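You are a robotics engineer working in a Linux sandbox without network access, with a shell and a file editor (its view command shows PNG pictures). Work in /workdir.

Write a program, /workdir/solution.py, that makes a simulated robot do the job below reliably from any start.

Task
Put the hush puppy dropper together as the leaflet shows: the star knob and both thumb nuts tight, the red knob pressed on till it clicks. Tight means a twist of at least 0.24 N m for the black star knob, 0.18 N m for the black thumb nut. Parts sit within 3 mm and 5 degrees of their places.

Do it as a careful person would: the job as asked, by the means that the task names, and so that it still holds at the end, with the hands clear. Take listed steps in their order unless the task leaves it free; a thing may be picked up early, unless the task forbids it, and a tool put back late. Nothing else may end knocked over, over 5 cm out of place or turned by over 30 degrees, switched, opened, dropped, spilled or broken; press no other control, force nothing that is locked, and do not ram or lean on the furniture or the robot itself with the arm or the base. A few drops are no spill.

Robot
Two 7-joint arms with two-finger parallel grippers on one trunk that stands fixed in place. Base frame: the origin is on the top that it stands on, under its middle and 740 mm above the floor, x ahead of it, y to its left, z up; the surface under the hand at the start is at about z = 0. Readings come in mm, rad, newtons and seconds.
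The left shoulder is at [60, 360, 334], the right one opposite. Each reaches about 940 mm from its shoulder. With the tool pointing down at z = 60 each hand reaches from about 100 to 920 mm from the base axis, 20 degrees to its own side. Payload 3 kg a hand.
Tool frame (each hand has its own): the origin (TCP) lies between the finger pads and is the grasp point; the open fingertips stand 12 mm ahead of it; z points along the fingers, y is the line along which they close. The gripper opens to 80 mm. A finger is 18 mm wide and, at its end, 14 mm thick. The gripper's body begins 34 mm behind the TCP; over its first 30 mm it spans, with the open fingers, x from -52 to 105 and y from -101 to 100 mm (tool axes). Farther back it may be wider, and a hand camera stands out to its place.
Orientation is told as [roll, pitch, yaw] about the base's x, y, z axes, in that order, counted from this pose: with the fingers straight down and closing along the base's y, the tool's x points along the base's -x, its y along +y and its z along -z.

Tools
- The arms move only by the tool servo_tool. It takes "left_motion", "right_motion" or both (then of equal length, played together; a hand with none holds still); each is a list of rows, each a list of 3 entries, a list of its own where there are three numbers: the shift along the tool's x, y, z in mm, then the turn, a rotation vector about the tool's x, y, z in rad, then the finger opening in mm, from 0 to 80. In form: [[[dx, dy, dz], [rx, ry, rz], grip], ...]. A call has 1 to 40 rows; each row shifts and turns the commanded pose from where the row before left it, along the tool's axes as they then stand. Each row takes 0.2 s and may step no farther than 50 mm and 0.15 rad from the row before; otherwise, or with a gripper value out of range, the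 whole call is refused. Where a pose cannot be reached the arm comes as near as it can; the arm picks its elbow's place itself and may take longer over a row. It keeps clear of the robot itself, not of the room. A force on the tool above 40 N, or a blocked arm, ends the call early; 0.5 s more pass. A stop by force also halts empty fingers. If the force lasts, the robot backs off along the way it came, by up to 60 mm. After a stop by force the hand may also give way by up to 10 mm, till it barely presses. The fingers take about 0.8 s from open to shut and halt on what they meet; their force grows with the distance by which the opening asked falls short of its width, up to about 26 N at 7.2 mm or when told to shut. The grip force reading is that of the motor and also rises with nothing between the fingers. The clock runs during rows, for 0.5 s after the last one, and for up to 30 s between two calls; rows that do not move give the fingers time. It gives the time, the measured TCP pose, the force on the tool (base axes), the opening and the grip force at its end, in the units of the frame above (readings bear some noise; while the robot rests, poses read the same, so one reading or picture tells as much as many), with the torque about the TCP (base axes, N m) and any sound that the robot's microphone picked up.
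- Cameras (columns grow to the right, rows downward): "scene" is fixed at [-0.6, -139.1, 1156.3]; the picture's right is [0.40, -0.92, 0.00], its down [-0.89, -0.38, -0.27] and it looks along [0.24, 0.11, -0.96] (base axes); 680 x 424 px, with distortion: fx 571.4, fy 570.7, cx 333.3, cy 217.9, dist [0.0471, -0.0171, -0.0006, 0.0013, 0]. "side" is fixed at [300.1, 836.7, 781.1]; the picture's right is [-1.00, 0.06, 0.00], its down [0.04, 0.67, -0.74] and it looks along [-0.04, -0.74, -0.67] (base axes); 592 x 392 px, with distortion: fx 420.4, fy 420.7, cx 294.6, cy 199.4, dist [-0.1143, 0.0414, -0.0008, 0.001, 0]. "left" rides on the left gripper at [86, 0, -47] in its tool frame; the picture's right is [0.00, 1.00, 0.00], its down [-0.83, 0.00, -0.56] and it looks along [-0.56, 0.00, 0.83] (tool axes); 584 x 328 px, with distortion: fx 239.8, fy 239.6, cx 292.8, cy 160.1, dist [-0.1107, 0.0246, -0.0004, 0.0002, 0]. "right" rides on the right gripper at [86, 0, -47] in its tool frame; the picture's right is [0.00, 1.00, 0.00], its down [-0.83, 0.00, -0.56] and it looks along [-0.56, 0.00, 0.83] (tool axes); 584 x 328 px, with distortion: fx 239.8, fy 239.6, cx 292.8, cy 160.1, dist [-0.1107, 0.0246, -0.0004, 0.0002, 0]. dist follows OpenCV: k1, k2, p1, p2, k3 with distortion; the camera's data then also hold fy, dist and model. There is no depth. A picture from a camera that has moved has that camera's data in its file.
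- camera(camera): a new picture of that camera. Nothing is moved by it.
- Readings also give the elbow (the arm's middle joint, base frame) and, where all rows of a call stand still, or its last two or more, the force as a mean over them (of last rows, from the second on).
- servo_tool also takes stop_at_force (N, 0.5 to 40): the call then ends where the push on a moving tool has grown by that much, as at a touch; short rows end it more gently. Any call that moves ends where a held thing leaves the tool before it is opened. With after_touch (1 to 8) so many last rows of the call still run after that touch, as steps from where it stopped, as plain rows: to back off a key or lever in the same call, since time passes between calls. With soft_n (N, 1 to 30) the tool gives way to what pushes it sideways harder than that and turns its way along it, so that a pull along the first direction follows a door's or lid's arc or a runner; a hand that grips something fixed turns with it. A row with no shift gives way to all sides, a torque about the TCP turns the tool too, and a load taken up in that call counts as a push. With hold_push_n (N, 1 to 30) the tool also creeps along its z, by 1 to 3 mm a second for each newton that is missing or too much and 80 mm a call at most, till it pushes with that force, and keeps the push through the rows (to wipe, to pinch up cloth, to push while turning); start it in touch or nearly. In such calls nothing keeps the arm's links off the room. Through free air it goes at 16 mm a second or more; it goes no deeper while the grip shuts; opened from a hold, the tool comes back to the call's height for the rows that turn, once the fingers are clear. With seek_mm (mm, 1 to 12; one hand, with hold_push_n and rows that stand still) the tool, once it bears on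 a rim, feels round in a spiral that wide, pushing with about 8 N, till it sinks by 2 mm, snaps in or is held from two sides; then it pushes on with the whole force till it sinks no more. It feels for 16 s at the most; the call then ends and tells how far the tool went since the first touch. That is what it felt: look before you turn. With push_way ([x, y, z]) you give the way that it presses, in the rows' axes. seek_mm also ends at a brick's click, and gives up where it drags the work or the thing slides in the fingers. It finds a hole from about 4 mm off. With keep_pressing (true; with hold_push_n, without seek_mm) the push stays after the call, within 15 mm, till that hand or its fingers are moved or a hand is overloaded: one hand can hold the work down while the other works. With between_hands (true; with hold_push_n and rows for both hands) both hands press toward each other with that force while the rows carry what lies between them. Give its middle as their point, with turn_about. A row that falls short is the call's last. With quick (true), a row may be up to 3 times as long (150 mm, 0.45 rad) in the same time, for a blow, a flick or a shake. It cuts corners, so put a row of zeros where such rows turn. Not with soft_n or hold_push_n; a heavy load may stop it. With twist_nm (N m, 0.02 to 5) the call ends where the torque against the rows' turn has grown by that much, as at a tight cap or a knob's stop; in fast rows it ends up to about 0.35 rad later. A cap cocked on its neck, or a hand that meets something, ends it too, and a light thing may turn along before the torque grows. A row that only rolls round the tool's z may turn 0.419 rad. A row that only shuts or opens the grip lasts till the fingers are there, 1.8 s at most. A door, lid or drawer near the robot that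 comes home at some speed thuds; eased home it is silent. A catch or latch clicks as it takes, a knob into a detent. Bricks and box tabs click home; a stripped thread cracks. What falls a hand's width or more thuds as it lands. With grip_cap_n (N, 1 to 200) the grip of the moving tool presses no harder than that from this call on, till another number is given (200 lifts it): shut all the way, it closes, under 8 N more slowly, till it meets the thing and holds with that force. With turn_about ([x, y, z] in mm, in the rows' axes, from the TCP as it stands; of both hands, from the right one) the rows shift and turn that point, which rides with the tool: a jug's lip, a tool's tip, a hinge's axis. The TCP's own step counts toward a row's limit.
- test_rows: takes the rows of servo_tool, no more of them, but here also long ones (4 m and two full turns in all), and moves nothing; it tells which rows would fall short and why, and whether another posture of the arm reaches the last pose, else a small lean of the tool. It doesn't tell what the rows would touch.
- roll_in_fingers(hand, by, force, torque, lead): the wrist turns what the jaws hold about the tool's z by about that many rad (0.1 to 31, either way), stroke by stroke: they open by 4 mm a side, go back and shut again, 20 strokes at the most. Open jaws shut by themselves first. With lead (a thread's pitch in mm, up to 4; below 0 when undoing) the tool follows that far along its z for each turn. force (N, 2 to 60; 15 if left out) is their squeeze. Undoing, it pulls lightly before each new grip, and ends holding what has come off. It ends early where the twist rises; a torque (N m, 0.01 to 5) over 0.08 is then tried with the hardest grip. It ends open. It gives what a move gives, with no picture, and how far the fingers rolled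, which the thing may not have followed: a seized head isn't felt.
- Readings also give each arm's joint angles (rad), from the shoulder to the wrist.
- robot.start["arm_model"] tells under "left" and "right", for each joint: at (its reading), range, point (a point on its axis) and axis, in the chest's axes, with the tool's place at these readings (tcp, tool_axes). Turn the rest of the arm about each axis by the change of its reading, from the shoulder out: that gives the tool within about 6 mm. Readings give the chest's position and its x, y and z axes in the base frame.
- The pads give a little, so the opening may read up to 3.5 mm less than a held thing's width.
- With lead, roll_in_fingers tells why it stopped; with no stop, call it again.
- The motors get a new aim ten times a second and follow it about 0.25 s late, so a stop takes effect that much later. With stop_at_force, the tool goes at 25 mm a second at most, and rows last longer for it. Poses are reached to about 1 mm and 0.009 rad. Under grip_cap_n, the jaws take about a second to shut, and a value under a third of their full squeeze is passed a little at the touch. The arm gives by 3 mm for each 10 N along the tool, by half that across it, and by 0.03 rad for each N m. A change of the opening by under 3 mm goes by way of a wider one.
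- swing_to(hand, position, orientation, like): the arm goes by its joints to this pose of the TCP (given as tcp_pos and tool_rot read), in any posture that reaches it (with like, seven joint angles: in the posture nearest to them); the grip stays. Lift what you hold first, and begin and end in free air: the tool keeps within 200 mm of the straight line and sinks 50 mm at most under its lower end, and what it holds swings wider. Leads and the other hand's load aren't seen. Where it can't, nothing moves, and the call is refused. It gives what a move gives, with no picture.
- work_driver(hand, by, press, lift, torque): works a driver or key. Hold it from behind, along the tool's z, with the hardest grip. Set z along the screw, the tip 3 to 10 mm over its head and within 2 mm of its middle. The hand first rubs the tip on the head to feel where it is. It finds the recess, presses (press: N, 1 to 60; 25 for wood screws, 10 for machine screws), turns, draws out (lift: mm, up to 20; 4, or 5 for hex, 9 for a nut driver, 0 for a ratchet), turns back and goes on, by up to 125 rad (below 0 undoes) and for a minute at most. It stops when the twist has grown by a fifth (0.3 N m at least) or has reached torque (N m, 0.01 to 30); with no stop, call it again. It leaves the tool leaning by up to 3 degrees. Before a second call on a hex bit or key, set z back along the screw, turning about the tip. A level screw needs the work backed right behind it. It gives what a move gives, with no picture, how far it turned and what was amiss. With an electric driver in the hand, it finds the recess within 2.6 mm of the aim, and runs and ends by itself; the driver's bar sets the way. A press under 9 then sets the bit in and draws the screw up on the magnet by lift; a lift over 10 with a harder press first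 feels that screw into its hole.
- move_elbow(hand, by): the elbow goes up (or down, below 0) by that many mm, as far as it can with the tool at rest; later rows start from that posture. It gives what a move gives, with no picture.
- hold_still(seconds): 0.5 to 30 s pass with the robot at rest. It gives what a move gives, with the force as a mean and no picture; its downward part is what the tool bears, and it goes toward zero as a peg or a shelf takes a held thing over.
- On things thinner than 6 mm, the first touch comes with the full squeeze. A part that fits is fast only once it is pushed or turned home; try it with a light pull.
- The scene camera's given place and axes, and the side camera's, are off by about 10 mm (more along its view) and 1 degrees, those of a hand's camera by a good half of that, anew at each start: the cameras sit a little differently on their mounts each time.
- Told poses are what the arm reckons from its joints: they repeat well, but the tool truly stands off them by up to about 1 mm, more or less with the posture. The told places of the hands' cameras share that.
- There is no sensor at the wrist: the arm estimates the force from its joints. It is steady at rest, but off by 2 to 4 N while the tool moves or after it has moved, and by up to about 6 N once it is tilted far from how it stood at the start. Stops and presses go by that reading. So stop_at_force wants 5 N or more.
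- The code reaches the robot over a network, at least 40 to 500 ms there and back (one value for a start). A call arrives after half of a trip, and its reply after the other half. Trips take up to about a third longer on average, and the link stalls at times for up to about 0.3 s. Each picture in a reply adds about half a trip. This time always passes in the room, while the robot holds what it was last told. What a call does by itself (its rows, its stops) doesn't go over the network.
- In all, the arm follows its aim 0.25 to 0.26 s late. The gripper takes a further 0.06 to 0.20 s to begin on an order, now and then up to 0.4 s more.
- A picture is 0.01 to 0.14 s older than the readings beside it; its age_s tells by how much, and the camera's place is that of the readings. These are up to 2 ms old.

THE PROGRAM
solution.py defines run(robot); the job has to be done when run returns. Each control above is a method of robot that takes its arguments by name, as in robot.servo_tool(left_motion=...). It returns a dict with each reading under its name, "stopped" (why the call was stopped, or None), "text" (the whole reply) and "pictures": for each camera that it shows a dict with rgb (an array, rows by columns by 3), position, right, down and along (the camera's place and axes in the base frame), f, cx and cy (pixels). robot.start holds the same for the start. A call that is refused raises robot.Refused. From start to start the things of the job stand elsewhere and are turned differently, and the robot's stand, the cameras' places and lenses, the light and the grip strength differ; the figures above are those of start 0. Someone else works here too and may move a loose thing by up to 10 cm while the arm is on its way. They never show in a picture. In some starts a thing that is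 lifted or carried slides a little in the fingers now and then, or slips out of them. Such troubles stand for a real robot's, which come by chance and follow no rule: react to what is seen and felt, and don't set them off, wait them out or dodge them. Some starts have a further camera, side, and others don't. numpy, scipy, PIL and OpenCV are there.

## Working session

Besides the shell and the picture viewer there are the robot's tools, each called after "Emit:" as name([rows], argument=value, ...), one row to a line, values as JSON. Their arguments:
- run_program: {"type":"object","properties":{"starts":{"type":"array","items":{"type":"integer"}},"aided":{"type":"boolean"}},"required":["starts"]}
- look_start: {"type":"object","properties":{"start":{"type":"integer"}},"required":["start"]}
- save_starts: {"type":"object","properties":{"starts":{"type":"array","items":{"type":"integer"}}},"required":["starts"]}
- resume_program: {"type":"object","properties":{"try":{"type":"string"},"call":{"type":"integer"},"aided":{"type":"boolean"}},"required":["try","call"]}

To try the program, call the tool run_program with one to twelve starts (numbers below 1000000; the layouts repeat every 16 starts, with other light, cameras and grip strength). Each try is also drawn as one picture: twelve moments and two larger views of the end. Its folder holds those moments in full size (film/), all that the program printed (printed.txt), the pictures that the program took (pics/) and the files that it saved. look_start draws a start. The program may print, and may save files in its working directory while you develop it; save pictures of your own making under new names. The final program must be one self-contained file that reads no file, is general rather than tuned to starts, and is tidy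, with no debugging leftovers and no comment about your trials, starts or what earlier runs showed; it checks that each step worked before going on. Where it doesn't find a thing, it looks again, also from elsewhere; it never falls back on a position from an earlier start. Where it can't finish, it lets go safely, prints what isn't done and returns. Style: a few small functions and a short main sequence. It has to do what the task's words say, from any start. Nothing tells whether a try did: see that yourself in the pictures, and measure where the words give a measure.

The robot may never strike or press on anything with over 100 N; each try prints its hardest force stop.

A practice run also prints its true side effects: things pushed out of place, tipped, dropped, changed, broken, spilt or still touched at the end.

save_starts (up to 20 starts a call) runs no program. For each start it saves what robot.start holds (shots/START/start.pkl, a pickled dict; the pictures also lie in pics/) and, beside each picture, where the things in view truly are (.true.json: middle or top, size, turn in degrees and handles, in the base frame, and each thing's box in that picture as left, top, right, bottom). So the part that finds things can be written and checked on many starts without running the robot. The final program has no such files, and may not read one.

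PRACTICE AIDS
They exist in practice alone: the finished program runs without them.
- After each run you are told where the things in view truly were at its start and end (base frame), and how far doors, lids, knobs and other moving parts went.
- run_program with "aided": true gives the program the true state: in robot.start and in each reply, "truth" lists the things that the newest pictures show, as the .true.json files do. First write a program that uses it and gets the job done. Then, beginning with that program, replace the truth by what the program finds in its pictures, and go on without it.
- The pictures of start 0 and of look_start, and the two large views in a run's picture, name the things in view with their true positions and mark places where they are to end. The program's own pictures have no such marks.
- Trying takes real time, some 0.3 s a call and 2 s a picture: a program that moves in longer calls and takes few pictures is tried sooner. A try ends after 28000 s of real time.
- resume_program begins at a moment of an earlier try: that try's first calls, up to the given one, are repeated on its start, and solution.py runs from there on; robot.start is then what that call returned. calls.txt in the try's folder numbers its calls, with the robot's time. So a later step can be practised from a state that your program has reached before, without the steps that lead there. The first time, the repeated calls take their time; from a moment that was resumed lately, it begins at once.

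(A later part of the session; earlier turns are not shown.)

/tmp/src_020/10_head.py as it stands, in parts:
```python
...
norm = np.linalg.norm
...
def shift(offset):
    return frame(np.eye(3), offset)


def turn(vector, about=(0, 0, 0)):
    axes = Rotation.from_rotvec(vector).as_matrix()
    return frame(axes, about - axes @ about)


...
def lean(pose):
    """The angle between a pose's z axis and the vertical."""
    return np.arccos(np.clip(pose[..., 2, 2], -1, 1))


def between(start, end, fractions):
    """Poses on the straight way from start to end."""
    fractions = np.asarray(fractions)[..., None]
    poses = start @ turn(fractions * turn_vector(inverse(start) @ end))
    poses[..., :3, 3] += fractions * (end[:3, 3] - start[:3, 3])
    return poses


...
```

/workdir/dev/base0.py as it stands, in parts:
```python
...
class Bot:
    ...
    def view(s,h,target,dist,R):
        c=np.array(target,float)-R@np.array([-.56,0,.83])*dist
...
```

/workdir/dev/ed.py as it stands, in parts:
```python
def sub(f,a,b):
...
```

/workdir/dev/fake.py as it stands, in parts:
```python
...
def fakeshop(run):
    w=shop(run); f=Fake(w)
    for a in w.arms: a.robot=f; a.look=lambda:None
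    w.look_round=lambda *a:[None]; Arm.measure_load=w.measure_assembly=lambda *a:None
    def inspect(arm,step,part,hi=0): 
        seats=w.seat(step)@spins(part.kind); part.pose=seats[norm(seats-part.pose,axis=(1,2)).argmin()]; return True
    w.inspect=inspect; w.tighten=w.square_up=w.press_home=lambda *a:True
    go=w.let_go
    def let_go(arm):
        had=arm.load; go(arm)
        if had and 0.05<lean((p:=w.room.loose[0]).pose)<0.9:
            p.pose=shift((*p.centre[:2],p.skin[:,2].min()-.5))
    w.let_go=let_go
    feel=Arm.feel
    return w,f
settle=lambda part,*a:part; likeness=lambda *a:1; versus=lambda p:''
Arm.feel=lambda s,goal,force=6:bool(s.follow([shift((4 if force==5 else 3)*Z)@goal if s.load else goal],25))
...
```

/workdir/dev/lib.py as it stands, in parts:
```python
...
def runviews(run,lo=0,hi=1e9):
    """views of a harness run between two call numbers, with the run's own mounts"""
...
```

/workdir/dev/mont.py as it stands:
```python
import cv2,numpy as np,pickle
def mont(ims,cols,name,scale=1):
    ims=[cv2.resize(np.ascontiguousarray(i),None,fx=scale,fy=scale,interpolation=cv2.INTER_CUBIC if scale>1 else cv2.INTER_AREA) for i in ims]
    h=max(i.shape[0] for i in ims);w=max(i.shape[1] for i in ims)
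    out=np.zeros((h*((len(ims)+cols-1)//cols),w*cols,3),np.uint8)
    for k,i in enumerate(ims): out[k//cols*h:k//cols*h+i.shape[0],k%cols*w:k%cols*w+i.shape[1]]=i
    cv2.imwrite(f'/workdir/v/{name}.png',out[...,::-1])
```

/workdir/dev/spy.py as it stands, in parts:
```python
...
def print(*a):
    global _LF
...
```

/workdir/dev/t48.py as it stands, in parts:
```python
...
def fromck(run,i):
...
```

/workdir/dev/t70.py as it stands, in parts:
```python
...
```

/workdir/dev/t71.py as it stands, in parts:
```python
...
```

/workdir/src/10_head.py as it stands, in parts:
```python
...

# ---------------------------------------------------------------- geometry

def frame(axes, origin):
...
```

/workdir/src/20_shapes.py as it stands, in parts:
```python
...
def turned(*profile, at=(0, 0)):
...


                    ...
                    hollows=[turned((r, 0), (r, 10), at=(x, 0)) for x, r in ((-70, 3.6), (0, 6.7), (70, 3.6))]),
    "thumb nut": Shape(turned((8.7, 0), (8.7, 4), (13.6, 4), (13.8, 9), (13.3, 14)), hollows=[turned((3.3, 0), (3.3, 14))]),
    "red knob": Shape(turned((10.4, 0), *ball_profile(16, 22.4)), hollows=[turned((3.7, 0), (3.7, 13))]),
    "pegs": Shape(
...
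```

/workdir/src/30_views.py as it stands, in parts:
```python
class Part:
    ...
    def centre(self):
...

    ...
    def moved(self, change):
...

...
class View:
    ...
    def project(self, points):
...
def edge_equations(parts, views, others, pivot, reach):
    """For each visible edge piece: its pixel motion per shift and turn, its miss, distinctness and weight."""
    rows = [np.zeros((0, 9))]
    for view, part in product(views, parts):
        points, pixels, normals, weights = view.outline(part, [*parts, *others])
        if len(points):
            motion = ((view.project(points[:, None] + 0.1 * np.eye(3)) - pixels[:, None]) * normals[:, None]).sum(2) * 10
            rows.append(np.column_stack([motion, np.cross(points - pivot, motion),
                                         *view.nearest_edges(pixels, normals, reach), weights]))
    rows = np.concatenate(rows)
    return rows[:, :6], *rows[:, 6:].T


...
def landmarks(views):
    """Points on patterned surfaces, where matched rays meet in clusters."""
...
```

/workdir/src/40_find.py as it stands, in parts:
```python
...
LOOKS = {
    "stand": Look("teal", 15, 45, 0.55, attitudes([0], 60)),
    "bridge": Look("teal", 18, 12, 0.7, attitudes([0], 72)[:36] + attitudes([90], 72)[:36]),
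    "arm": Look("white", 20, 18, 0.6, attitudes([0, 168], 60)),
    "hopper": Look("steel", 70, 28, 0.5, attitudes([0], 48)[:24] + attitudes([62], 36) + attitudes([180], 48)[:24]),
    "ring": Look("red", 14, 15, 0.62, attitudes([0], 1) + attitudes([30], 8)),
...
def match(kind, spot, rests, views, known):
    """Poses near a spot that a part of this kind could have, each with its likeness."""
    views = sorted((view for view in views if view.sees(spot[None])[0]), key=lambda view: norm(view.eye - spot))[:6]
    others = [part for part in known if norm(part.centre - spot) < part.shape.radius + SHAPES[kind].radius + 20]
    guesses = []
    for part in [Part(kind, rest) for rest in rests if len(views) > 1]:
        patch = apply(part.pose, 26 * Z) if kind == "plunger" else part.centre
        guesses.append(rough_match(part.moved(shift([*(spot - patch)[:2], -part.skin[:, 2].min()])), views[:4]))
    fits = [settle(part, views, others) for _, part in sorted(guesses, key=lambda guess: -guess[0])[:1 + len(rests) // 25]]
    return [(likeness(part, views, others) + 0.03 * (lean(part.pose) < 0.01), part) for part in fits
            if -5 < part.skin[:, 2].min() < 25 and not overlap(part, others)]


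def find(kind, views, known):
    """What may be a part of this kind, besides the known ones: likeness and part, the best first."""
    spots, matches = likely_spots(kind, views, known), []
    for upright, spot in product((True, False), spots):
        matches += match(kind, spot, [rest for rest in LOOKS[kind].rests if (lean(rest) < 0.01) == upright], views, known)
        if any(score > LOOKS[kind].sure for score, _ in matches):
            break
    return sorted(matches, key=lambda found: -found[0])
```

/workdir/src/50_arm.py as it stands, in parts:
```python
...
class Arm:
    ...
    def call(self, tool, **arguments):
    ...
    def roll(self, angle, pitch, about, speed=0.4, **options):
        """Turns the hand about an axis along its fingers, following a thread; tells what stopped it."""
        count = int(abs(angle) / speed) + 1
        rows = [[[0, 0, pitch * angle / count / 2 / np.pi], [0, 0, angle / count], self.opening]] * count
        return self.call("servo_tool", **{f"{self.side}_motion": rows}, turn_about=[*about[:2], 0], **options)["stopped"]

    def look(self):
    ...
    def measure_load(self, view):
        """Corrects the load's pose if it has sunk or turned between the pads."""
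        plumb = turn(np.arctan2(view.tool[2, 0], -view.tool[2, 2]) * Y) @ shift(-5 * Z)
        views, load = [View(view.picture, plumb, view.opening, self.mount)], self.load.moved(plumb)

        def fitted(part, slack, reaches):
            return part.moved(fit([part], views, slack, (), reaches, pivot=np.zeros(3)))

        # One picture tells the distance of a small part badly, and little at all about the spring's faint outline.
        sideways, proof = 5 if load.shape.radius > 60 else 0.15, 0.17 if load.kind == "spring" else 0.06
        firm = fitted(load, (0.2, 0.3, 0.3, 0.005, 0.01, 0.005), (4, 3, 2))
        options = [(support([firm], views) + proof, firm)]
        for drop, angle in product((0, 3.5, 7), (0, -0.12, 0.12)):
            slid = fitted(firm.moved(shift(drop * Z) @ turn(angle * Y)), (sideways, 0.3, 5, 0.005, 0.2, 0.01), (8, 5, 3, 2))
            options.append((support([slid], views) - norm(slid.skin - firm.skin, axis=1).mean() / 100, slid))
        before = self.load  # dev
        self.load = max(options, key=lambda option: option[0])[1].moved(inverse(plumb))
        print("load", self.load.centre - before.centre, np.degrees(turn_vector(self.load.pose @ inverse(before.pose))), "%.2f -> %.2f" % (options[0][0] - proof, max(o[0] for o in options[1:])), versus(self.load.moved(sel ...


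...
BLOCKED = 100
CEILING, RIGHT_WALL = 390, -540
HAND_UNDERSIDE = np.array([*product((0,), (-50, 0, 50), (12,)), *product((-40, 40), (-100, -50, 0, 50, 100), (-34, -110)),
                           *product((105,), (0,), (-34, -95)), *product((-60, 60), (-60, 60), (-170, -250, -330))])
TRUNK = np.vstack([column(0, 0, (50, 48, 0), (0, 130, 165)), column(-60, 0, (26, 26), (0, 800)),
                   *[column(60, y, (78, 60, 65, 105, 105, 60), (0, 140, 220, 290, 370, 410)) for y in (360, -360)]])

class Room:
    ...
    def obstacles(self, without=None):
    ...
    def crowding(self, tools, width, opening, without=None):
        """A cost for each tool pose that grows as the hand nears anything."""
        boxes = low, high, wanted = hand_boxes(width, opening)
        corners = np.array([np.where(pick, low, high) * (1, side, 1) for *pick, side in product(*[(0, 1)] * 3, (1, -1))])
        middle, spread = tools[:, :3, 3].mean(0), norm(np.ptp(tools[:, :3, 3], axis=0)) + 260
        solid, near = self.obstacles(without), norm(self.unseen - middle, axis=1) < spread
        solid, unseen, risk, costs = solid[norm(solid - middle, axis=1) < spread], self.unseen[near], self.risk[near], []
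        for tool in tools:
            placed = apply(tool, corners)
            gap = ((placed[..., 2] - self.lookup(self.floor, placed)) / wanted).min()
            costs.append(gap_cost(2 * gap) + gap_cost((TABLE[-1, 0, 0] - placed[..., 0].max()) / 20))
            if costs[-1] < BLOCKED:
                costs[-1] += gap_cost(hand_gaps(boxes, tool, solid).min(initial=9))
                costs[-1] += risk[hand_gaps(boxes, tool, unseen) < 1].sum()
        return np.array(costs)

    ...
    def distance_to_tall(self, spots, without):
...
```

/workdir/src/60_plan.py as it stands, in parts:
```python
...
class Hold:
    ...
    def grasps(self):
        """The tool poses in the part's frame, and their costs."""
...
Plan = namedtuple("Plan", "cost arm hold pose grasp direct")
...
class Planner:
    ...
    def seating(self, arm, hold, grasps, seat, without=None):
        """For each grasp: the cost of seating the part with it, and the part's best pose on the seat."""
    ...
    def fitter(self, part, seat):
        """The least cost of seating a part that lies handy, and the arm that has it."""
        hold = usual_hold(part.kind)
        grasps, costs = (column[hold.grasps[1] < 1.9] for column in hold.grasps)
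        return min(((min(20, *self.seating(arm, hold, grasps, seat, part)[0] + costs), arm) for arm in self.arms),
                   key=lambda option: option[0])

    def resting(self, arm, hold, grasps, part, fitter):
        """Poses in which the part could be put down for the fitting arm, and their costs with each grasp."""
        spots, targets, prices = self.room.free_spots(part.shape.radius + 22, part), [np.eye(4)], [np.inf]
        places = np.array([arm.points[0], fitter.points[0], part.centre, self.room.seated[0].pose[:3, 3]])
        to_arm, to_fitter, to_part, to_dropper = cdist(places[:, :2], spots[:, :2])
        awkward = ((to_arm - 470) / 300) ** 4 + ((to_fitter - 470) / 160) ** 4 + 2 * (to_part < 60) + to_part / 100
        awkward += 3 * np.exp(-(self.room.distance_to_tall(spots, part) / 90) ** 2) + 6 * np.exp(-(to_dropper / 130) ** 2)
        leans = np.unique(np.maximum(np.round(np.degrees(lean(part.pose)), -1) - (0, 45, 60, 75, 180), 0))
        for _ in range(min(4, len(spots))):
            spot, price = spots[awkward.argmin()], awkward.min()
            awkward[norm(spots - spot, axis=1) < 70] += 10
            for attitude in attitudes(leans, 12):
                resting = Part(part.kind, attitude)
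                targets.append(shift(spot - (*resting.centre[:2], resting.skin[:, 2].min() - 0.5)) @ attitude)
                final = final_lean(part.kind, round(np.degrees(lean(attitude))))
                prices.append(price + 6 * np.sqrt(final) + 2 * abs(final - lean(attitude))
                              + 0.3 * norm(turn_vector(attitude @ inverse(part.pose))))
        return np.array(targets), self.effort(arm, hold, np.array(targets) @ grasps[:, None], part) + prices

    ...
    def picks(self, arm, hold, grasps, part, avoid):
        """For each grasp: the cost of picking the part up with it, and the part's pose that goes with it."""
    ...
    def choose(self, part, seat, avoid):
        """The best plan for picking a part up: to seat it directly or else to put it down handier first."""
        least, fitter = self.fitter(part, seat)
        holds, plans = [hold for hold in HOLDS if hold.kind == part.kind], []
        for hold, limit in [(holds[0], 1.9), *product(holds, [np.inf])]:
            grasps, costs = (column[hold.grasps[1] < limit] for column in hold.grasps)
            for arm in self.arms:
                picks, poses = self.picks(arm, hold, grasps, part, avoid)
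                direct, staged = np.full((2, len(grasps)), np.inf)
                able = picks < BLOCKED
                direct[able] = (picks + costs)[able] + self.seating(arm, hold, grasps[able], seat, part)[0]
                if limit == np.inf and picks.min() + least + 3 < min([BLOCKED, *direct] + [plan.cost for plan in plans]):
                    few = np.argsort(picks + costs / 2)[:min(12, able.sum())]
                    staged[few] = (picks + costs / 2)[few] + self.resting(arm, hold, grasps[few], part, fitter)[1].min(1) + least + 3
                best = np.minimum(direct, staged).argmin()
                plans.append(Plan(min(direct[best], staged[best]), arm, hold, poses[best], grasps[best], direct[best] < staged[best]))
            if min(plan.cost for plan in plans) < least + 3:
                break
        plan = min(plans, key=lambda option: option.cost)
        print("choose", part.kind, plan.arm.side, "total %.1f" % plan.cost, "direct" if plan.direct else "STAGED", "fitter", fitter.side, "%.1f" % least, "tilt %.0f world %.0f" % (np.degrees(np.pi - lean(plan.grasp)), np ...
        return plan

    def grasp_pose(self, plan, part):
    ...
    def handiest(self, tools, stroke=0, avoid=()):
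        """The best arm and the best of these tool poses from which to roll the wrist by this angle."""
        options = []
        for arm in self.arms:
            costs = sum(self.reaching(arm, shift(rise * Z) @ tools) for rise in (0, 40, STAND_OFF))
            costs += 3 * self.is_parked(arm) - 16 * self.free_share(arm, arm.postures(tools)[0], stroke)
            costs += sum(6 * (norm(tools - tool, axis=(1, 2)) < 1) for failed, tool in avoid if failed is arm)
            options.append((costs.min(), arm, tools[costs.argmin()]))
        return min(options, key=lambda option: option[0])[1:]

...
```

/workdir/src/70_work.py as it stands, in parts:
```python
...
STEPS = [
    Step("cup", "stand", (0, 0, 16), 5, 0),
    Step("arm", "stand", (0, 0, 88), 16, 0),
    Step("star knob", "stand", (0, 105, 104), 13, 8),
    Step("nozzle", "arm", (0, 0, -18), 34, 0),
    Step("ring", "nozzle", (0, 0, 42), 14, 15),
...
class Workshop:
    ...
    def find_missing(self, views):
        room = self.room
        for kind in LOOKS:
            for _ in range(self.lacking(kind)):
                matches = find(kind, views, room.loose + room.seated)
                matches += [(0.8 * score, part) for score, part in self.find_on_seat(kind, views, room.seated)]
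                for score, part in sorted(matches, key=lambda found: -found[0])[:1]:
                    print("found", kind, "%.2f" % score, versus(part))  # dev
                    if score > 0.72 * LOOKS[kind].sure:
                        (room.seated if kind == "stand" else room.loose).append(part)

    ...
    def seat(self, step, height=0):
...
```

```bash
tail -n +16 /tmp/bash_jobs.1000/c9be11809319/stdout | cut -c1-150
```

```text
015_start2
   choose cup left total 7.6 direct fitter right 2.9 tilt 45 world 45 [ 0. -4. 22.]
   sim 625 cpu 117 edge -491
015_start6
   make room thumb nut [187.2  285.09   8.1 ]
   sim 608 cpu 176 edge -497
015_start8
   sim 554 cpu 84 edge -500
015_start10
   sim 565 cpu 153 edge -495
015_start14
   make room thumb nut [207.96 273.95   8.64]
   sim 596 cpu 150 edge -492
015_start11
   choose thumb nut left total 8.0 direct fitter right 0.1 tilt 22 world 22 [ 0.  3. 17.]
   sim 547 cpu 94 edge -491
008_start13
   make room red knob [432.5   61.66  20.42]
   choose red knob right total 9.7 direct fitter right 0.0 tilt 15 world 15 [ 0.  0. 22.]
   choose star knob left total 8.5 direct fitter right 0.0 tilt 90 world 16 [ 1. -5. 20.]
   sim 660 cpu 141 edge -491
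007_start0
   cup ['swing strays [ 6.  5. 61.]']
   sim 637 cpu 133 edge -507
007_start1
   choose hopper left total 14.7 direct fitter right 0.0 tilt 22 world 45 [40. 31. 73.]
   sim 576 cpu 115 edge -502
007_start3
   sim 579 cpu 120 edge -491
007_start5
   sim 582 cpu 155 edge -500
007_start7
   sim 568 cpu 104 edge -494
007_start9
   make room thumb nut [186.68 303.35   7.56]
   sim 643 cpu 144 edge -492
007_start12
   choose thumb nut right total 7.1 direct fitter right 0.1 tilt 38 world 38 [ 0. -7. 18.]
   thumb nut ['strain right [ 440. -453.   16.] 102 edge -537 q4 0.41 err 0', 'strain right [ 440. -453.   16.] 102 edge -537 q4 0.41 err 0']
   sim 555 cpu 90 edge -537
007_start15
   choose nozzle left total 20.3 STAGED fitter left 0.3 tilt 75 world 52 [ 0.  9. 41.]
   choose nozzle left total 8.0 direct fitter left 0.3 tilt 45 world 15 [ 0.  6. 58.]
   sim 627 cpu 120 edge -514
020_start4
   choose spring left total 17.2 STAGED fitter right 1.3 tilt 90 world 13 [ 0. 14. 16.]
Traceback (most recent call last):
  File "/workdir/dev/fake.py", line 51, in <module>
    try: w.assemble(step)
         ~~~~~~~~~~^^^^^^
  File "/workdir/src/70_work.py", line 429, in assemble
    self.persist(self.place, step, [])
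    ~~~~~~~~~~~~^^^^^^^^^^^^^^^^^^^^^^
  File "/workdir/src/70_work.py", line 411, in persist
    if action(step, *more):
       ~~~~~~^^^^^^^^^^^^^
  File "/workdir/src/70_work.py", line 304, in place
    part, plan = self.approach(step, avoid)
                 ~~~~~~~~~~~~~^^^^^^^^^^^^^
  File "/workdir/src/70_work.py", line 179, in approach
    seen = self.measure_loose(Part(part.kind, plan.pose), views, others)
  File "/workdir/src/70_work.py", line 158, in measure_loose
    part = part.moved(fit([part], views, (15, 15, 1e-3, 1e-4, 1e-4, 0.5), others))
                      ~~~^^^^^^^^^^^^^^^^^^^^^^^^^^^^^^^^^^^^^^^^^^^^^^^^^^^^^^^^
  File "/workdir/src/30_views.py", line 187, in fit
    motion, miss, distinct, weight = edge_equations(
                                     ~~~~~~~~~~~~~~^
  File "/workdir/src/30_views.py", line 170, in edge_equations
    points, pixels, normals, weights = view.outline(part, [*parts, *others])
                                       ^^^^^^^^^^^^
AttributeError: 'NoneType' object has no attribute 'outline'
```

```bash
cd /workdir && export OMP_NUM_THREADS=1 OPENBLAS_NUM_THREADS=1 && sed -i "s/^settle=lambda part,\*a:part;/settle=lambda part,*a:part; fit0=fit;/; s/    w.inspect=inspect;/    w.measure_loose=lambda part,*a:part; w.inspect=inspect;/" dev/fake.py && cat > /tmp/a.py <<'E'
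exec(open('/workdir/dev/lib.py').read())
out=[]
for run in sorted(glob.glob('/workdir/runs/02[135]_*')):
    run=run.split('/')[-1]; V=runviews(run,0,135)[:15]; m=landmarks(V); y=np.sort(m[(m[:,2]>0)&(m[:,2]<150),1])
    out.append((int(run[9:])%16,y[[0,3,10,20]].round().tolist()))
for o in sorted(out): print(*o)
E
python3 /tmp/a.py
```

```text
0 [-533.0, -528.0, -504.0, -491.0]
0 [-504.0, -503.0, -491.0, -482.0]
1 [-423.0, -421.0, -414.0, -409.0]
1 [-423.0, -416.0, -411.0, -406.0]
2 [-435.0, -426.0, -416.0, -411.0]
2 [-434.0, -426.0, -421.0, -413.0]
3 [-440.0, -422.0, -417.0, -409.0]
3 [-438.0, -438.0, -412.0, -404.0]
3 [-430.0, -422.0, -412.0, -390.0]
4 [-439.0, -438.0, -420.0, -412.0]
4 [-438.0, -437.0, -418.0, -411.0]
4 [-427.0, -419.0, -415.0, -373.0]
5 [-477.0, -468.0, -461.0, -457.0]
6 [-446.0, -438.0, -415.0, -385.0]
6 [-422.0, -418.0, -414.0, -411.0]
7 [-448.0, -437.0, -418.0, -415.0]
7 [-439.0, -438.0, -429.0, -417.0]
8 [-484.0, -479.0, -472.0, -461.0]
8 [-473.0, -471.0, -465.0, -455.0]
9 [-445.0, -435.0, -415.0, -395.0]
9 [-440.0, -435.0, -419.0, -412.0]
10 [-438.0, -437.0, -421.0, -415.0]
11 [-474.0, -470.0, -461.0, -431.0]
11 [-471.0, -470.0, -467.0, -460.0]
12 [-536.0, -527.0, -441.0, -420.0]
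12 [-512.0, -506.0, -442.0, -432.0]
13 [-475.0, -470.0, -462.0, -445.0]
14 [-446.0, -438.0, -426.0, -417.0]
14 [-446.0, -435.0, -424.0, -421.0]
15 [-529.0, -430.0, -424.0, -421.0]
```

```bash
cd /workdir && export OMP_NUM_THREADS=1 OPENBLAS_NUM_THREADS=1 && cat > /tmp/a.py <<'E'
__name__='x'
exec(open('/workdir/dev/t48.py').read())
for run,i,kind in (('025_start44',10,'thumb nut'),('021_start28',10,'thumb nut'),('025_start47',3,'nozzle')):
    w=fromck(run,i); part=min((p for p in w.room.loose if p.kind==kind),key=lambda p:p.centre[1]); print(part.centre)
    for RIGHT_WALL in (-570,-540,-533,-520):
        w.planner.choose(part,w.seat(STEPS[i],STEPS[i].release),[])
E
python3 /tmp/a.py
```

```text
[ 445.26 -457.05    6.98]
choose thumb nut right total 7.3 direct fitter right 0.1 tilt 38 world 38 [ 0. -7. 18.]
choose thumb nut right total 7.5 direct fitter right 0.1 tilt 38 world 38 [ 0. -7. 18.]
choose thumb nut right total 7.7 direct fitter right 0.1 tilt 38 world 38 [ 0. -7. 18.]
choose thumb nut right total 8.5 direct fitter right 0.1 tilt 45 world 45 [ 0. -8. 17.]
[ 444.81 -457.56    6.62]
choose thumb nut right total 8.3 direct fitter right 0.1 tilt 38 world 38 [ 0. -7. 18.]
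choose thumb nut right total 8.5 direct fitter right 0.1 tilt 38 world 38 [ 0. -7. 18.]
choose thumb nut right total 8.7 direct fitter right 0.1 tilt 38 world 38 [ 0. -7. 18.]
choose thumb nut right total 9.4 direct fitter right 0.1 tilt 45 world 45 [ 0. -8. 17.]
[ 227.05 -458.98   25.52]
choose nozzle left total 20.9 STAGED fitter left 0.3 tilt 75 world 52 [ 0.  9. 41.]
choose nozzle left total 20.9 STAGED fitter left 0.3 tilt 75 world 52 [ 0.  9. 41.]
choose nozzle left total 20.9 STAGED fitter left 0.3 tilt 75 world 52 [ 0.  9. 41.]
choose nozzle left total 20.9 STAGED fitter left 0.3 tilt 75 world 52 [ 0.  9. 41.]
```

```bash
cd /workdir && export OMP_NUM_THREADS=1 OPENBLAS_NUM_THREADS=1 && cat > /tmp/e.py <<'E'
exec(open('/workdir/dev/ed.py').read())
sub('src/20_shapes.py','(13.3, 14)), hollows=[turned((3.3, 0), (3.3, 14))]),','(13.3, 14)),\n                       hollows=[turned((3.3, 0), (3.3, 14))]),')
sub('src/30_views.py','''            motion = ((view.project(points[:, None] + 0.1 * np.eye(3)) - pixels[:, None]) * normals[:, None]).sum(2) * 10
''','''            nudged = view.project(points[:, None] + 0.1 * np.eye(3))
            motion = 10 * ((nudged - pixels[:, None]) * normals[:, None]).sum(2)
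''')
f='src/10_head.py'
sub(f,'''# ---------------------------------------------------------------- geometry
''','''def lowest(options):
    """Of tuples that begin with a cost or a score, the one with the lowest."""
    return min(options, key=lambda option: option[0])


def ranked(options):
    """Tuples that begin with a score, the highest first."""
    return sorted(options, key=lambda option: -option[0])


# ---------------------------------------------------------------- geometry
'''.replace("a cost or a score, the one with the lowest","a cost, the cheapest").replace("def lowest","def cheapest"))
f='src/40_find.py'
sub(f,"sorted(guesses, key=lambda guess: -guess[0])","ranked(guesses)")
sub(f,'''        matches += match(kind, spot, [rest for rest in LOOKS[kind].rests if (lean(rest) < 0.01) == upright], views, known)
''','''        rests = [rest for rest in LOOKS[kind].rests if (lean(rest) < 0.01) == upright]
        matches += match(kind, spot, rests, views, known)
''')
sub(f,"sorted(matches, key=lambda found: -found[0])","ranked(matches)")
f='src/50_arm.py'
sub(f,'''        return self.call("servo_tool", **{f"{self.side}_motion": rows}, turn_about=[*about[:2], 0], **options)["stopped"]
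''','''        reply = self.call("servo_tool", **{f"{self.side}_motion": rows}, turn_about=[*about[:2], 0], **options)
        return reply["stopped"]
''')
sub(f,'''            slid = fitted(firm.moved(shift(drop * Z) @ turn(angle * Y)), (sideways, 0.3, 5, 0.005, 0.2, 0.01), (8, 5, 3, 2))
''','''            guess = firm.moved(shift(drop * Z) @ turn(angle * Y))
            slid = fitted(guess, (sideways, 0.3, 5, 0.005, 0.2, 0.01), (8, 5, 3, 2))
''')
sub(f,"max(options, key=lambda option: option[0])[1]","ranked(options)[0][1]")
between(f,"HAND_UNDERSIDE = ","TRUNK = ",'''HAND_UNDERSIDE = np.array([
    *product((0,), (-50, 0, 50), (12,)), *product((-40, 40), (-100, -50, 0, 50, 100), (-34, -110)),
    *product((105,), (0,), (-34, -95)), *product((-60, 60), (-60, 60), (-170, -250, -330))])
''')
between(f,"        corners = np.array([np.where(pick","        for tool in tools:",'''        corners = np.array([np.where(pick, low, high) * (1, side, 1)
                            for *pick, side in product((0, 1), (0, 1), (0, 1), (1, -1))])
        middle, spread = tools[:, :3, 3].mean(0), norm(np.ptp(tools[:, :3, 3], axis=0)) + 260
        solid, near, costs = self.obstacles(without), norm(self.unseen - middle, axis=1) < spread, []
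        solid, unseen, risk = solid[norm(solid - middle, axis=1) < spread], self.unseen[near], self.risk[near]
''')
f='src/60_plan.py'
sub(f,'''        awkward += 3 * np.exp(-(self.room.distance_to_tall(spots, part) / 90) ** 2) + 6 * np.exp(-(to_dropper / 130) ** 2)
''','''        awkward += 3 * np.exp(-(self.room.distance_to_tall(spots, part) / 90) ** 2)
        awkward += 6 * np.exp(-(to_dropper / 130) ** 2)
''')
sub(f,'''        return min(((min(20, *self.seating(arm, hold, grasps, seat, part)[0] + costs), arm) for arm in self.arms),
                   key=lambda option: option[0])
''','''        return cheapest((min(20, *self.seating(arm, hold, grasps, seat, part)[0] + costs), arm) for arm in self.arms)
''')
between(f,"                if limit == np.inf and picks.min()",'''        print("choose"''','''                to_beat = min([BLOCKED, *direct] + [plan.cost for plan in plans])
                if limit == np.inf and picks.min() + least + 3 < to_beat:
                    few = np.argsort(picks + costs / 2)[:min(12, able.sum())]
                    _, rests = self.resting(arm, hold, grasps[few], part, fitter)
                    staged[few] = (picks + costs / 2)[few] + rests.min(1) + least + 3
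                totals = np.minimum(direct, staged)
                best = totals.argmin()
                plans.append(Plan(totals[best], arm, hold, poses[best], grasps[best], direct[best] < staged[best]))
            if cheapest(plans).cost < least + 3:
                break
        plan = cheapest(plans)  # dev
''')
sub(f,'''plan.grasp[:3, 3].round())  # dev
        return plan
''','''plan.grasp[:3, 3].round())  # dev
        return cheapest(plans)
''')
sub(f,"return min(options, key=lambda option: option[0])[1:]","return cheapest(options)[1:]")
sub(f,"min(options, key=lambda option: option[0])","cheapest(options)")
f='src/70_work.py'
sub(f,"sorted(matches, key=lambda found: -found[0])[:1]","ranked(matches)[:1]")
E
python3 /tmp/e.py; grep -n '' src/*.py | grep -v '# dev$' | awk '{l=$0; sub(/^[^:]*:[^:]*:/,"",l); if (length(l)>120) print}'; grep -n "key=lambda" src/*.py | cut -c1-150; (python3 dev/fake.py 020_start4 > /tmp/o1 2>&1 & python3 dev/t70.py 025_start51 025_start44; python3 dev/fake.py 007_start15; wait; cat /tmp/o1); echo "LIMIT = 3000" > dev/x_opt.py; ./build.sh dev dev/x_opt.py; df -h /workdir | tail -1
```

```text
src/10_head.py:35:    return min(options, key=lambda option: option[0])
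src/10_head.py:40:    return sorted(options, key=lambda option: -option[0])
src/40_find.py:127:    views = sorted((view for view in views if view.sees(spot[None])[0]), key=lambda view: norm(view.eye - spot))[:6]
src/60_plan.py:182:        for cost, target in sorted(zip(costs, targets), key=lambda option: option[0]):
src/70_work.py:90:            best = max(changes, key=lambda change: support([part.moved(change) for part in seated], views))
src/70_work.py:280:        score, seen = max(matches, key=lambda found: found[0] + 0.05 * self.sits(found[1], height))
src/70_work.py:297:                self.room.loose.sort(key=lambda other: other is not part)
51 10s 113 117 120 132 123 133 120 121 114 113 111 125 136 bare 23775 floor 5166 [[-0.01, 0.0, 0.05], [-0.09, 0.0, 0.13]]
44 14s 123 119 117 118 124 132 117 123 121 117 110 121 135 bare 23787 floor 5090 [[-0.01, 0.0, 0.02], [-0.02, 0.0, 0.04]]
007_start15
   choose nozzle left total 20.3 STAGED fitter left 0.3 tilt 75 world 52 [ 0.  9. 41.]
   choose nozzle left total 8.0 direct fitter left 0.3 tilt 45 world 15 [ 0.  6. 58.]
   sim 627 cpu 123 edge -514
020_start4
   choose spring left total 17.2 STAGED fitter right 1.3 tilt 90 world 13 [ 0. 14. 16.]
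   thumb nut ['strain right [316.  99.  71.] 102 edge -269 q6 0.44 err 0']
   sim 624 cpu 135 edge -508
1906 solution.py
/dev/vda        252G  5.0G   77G   7% /
```

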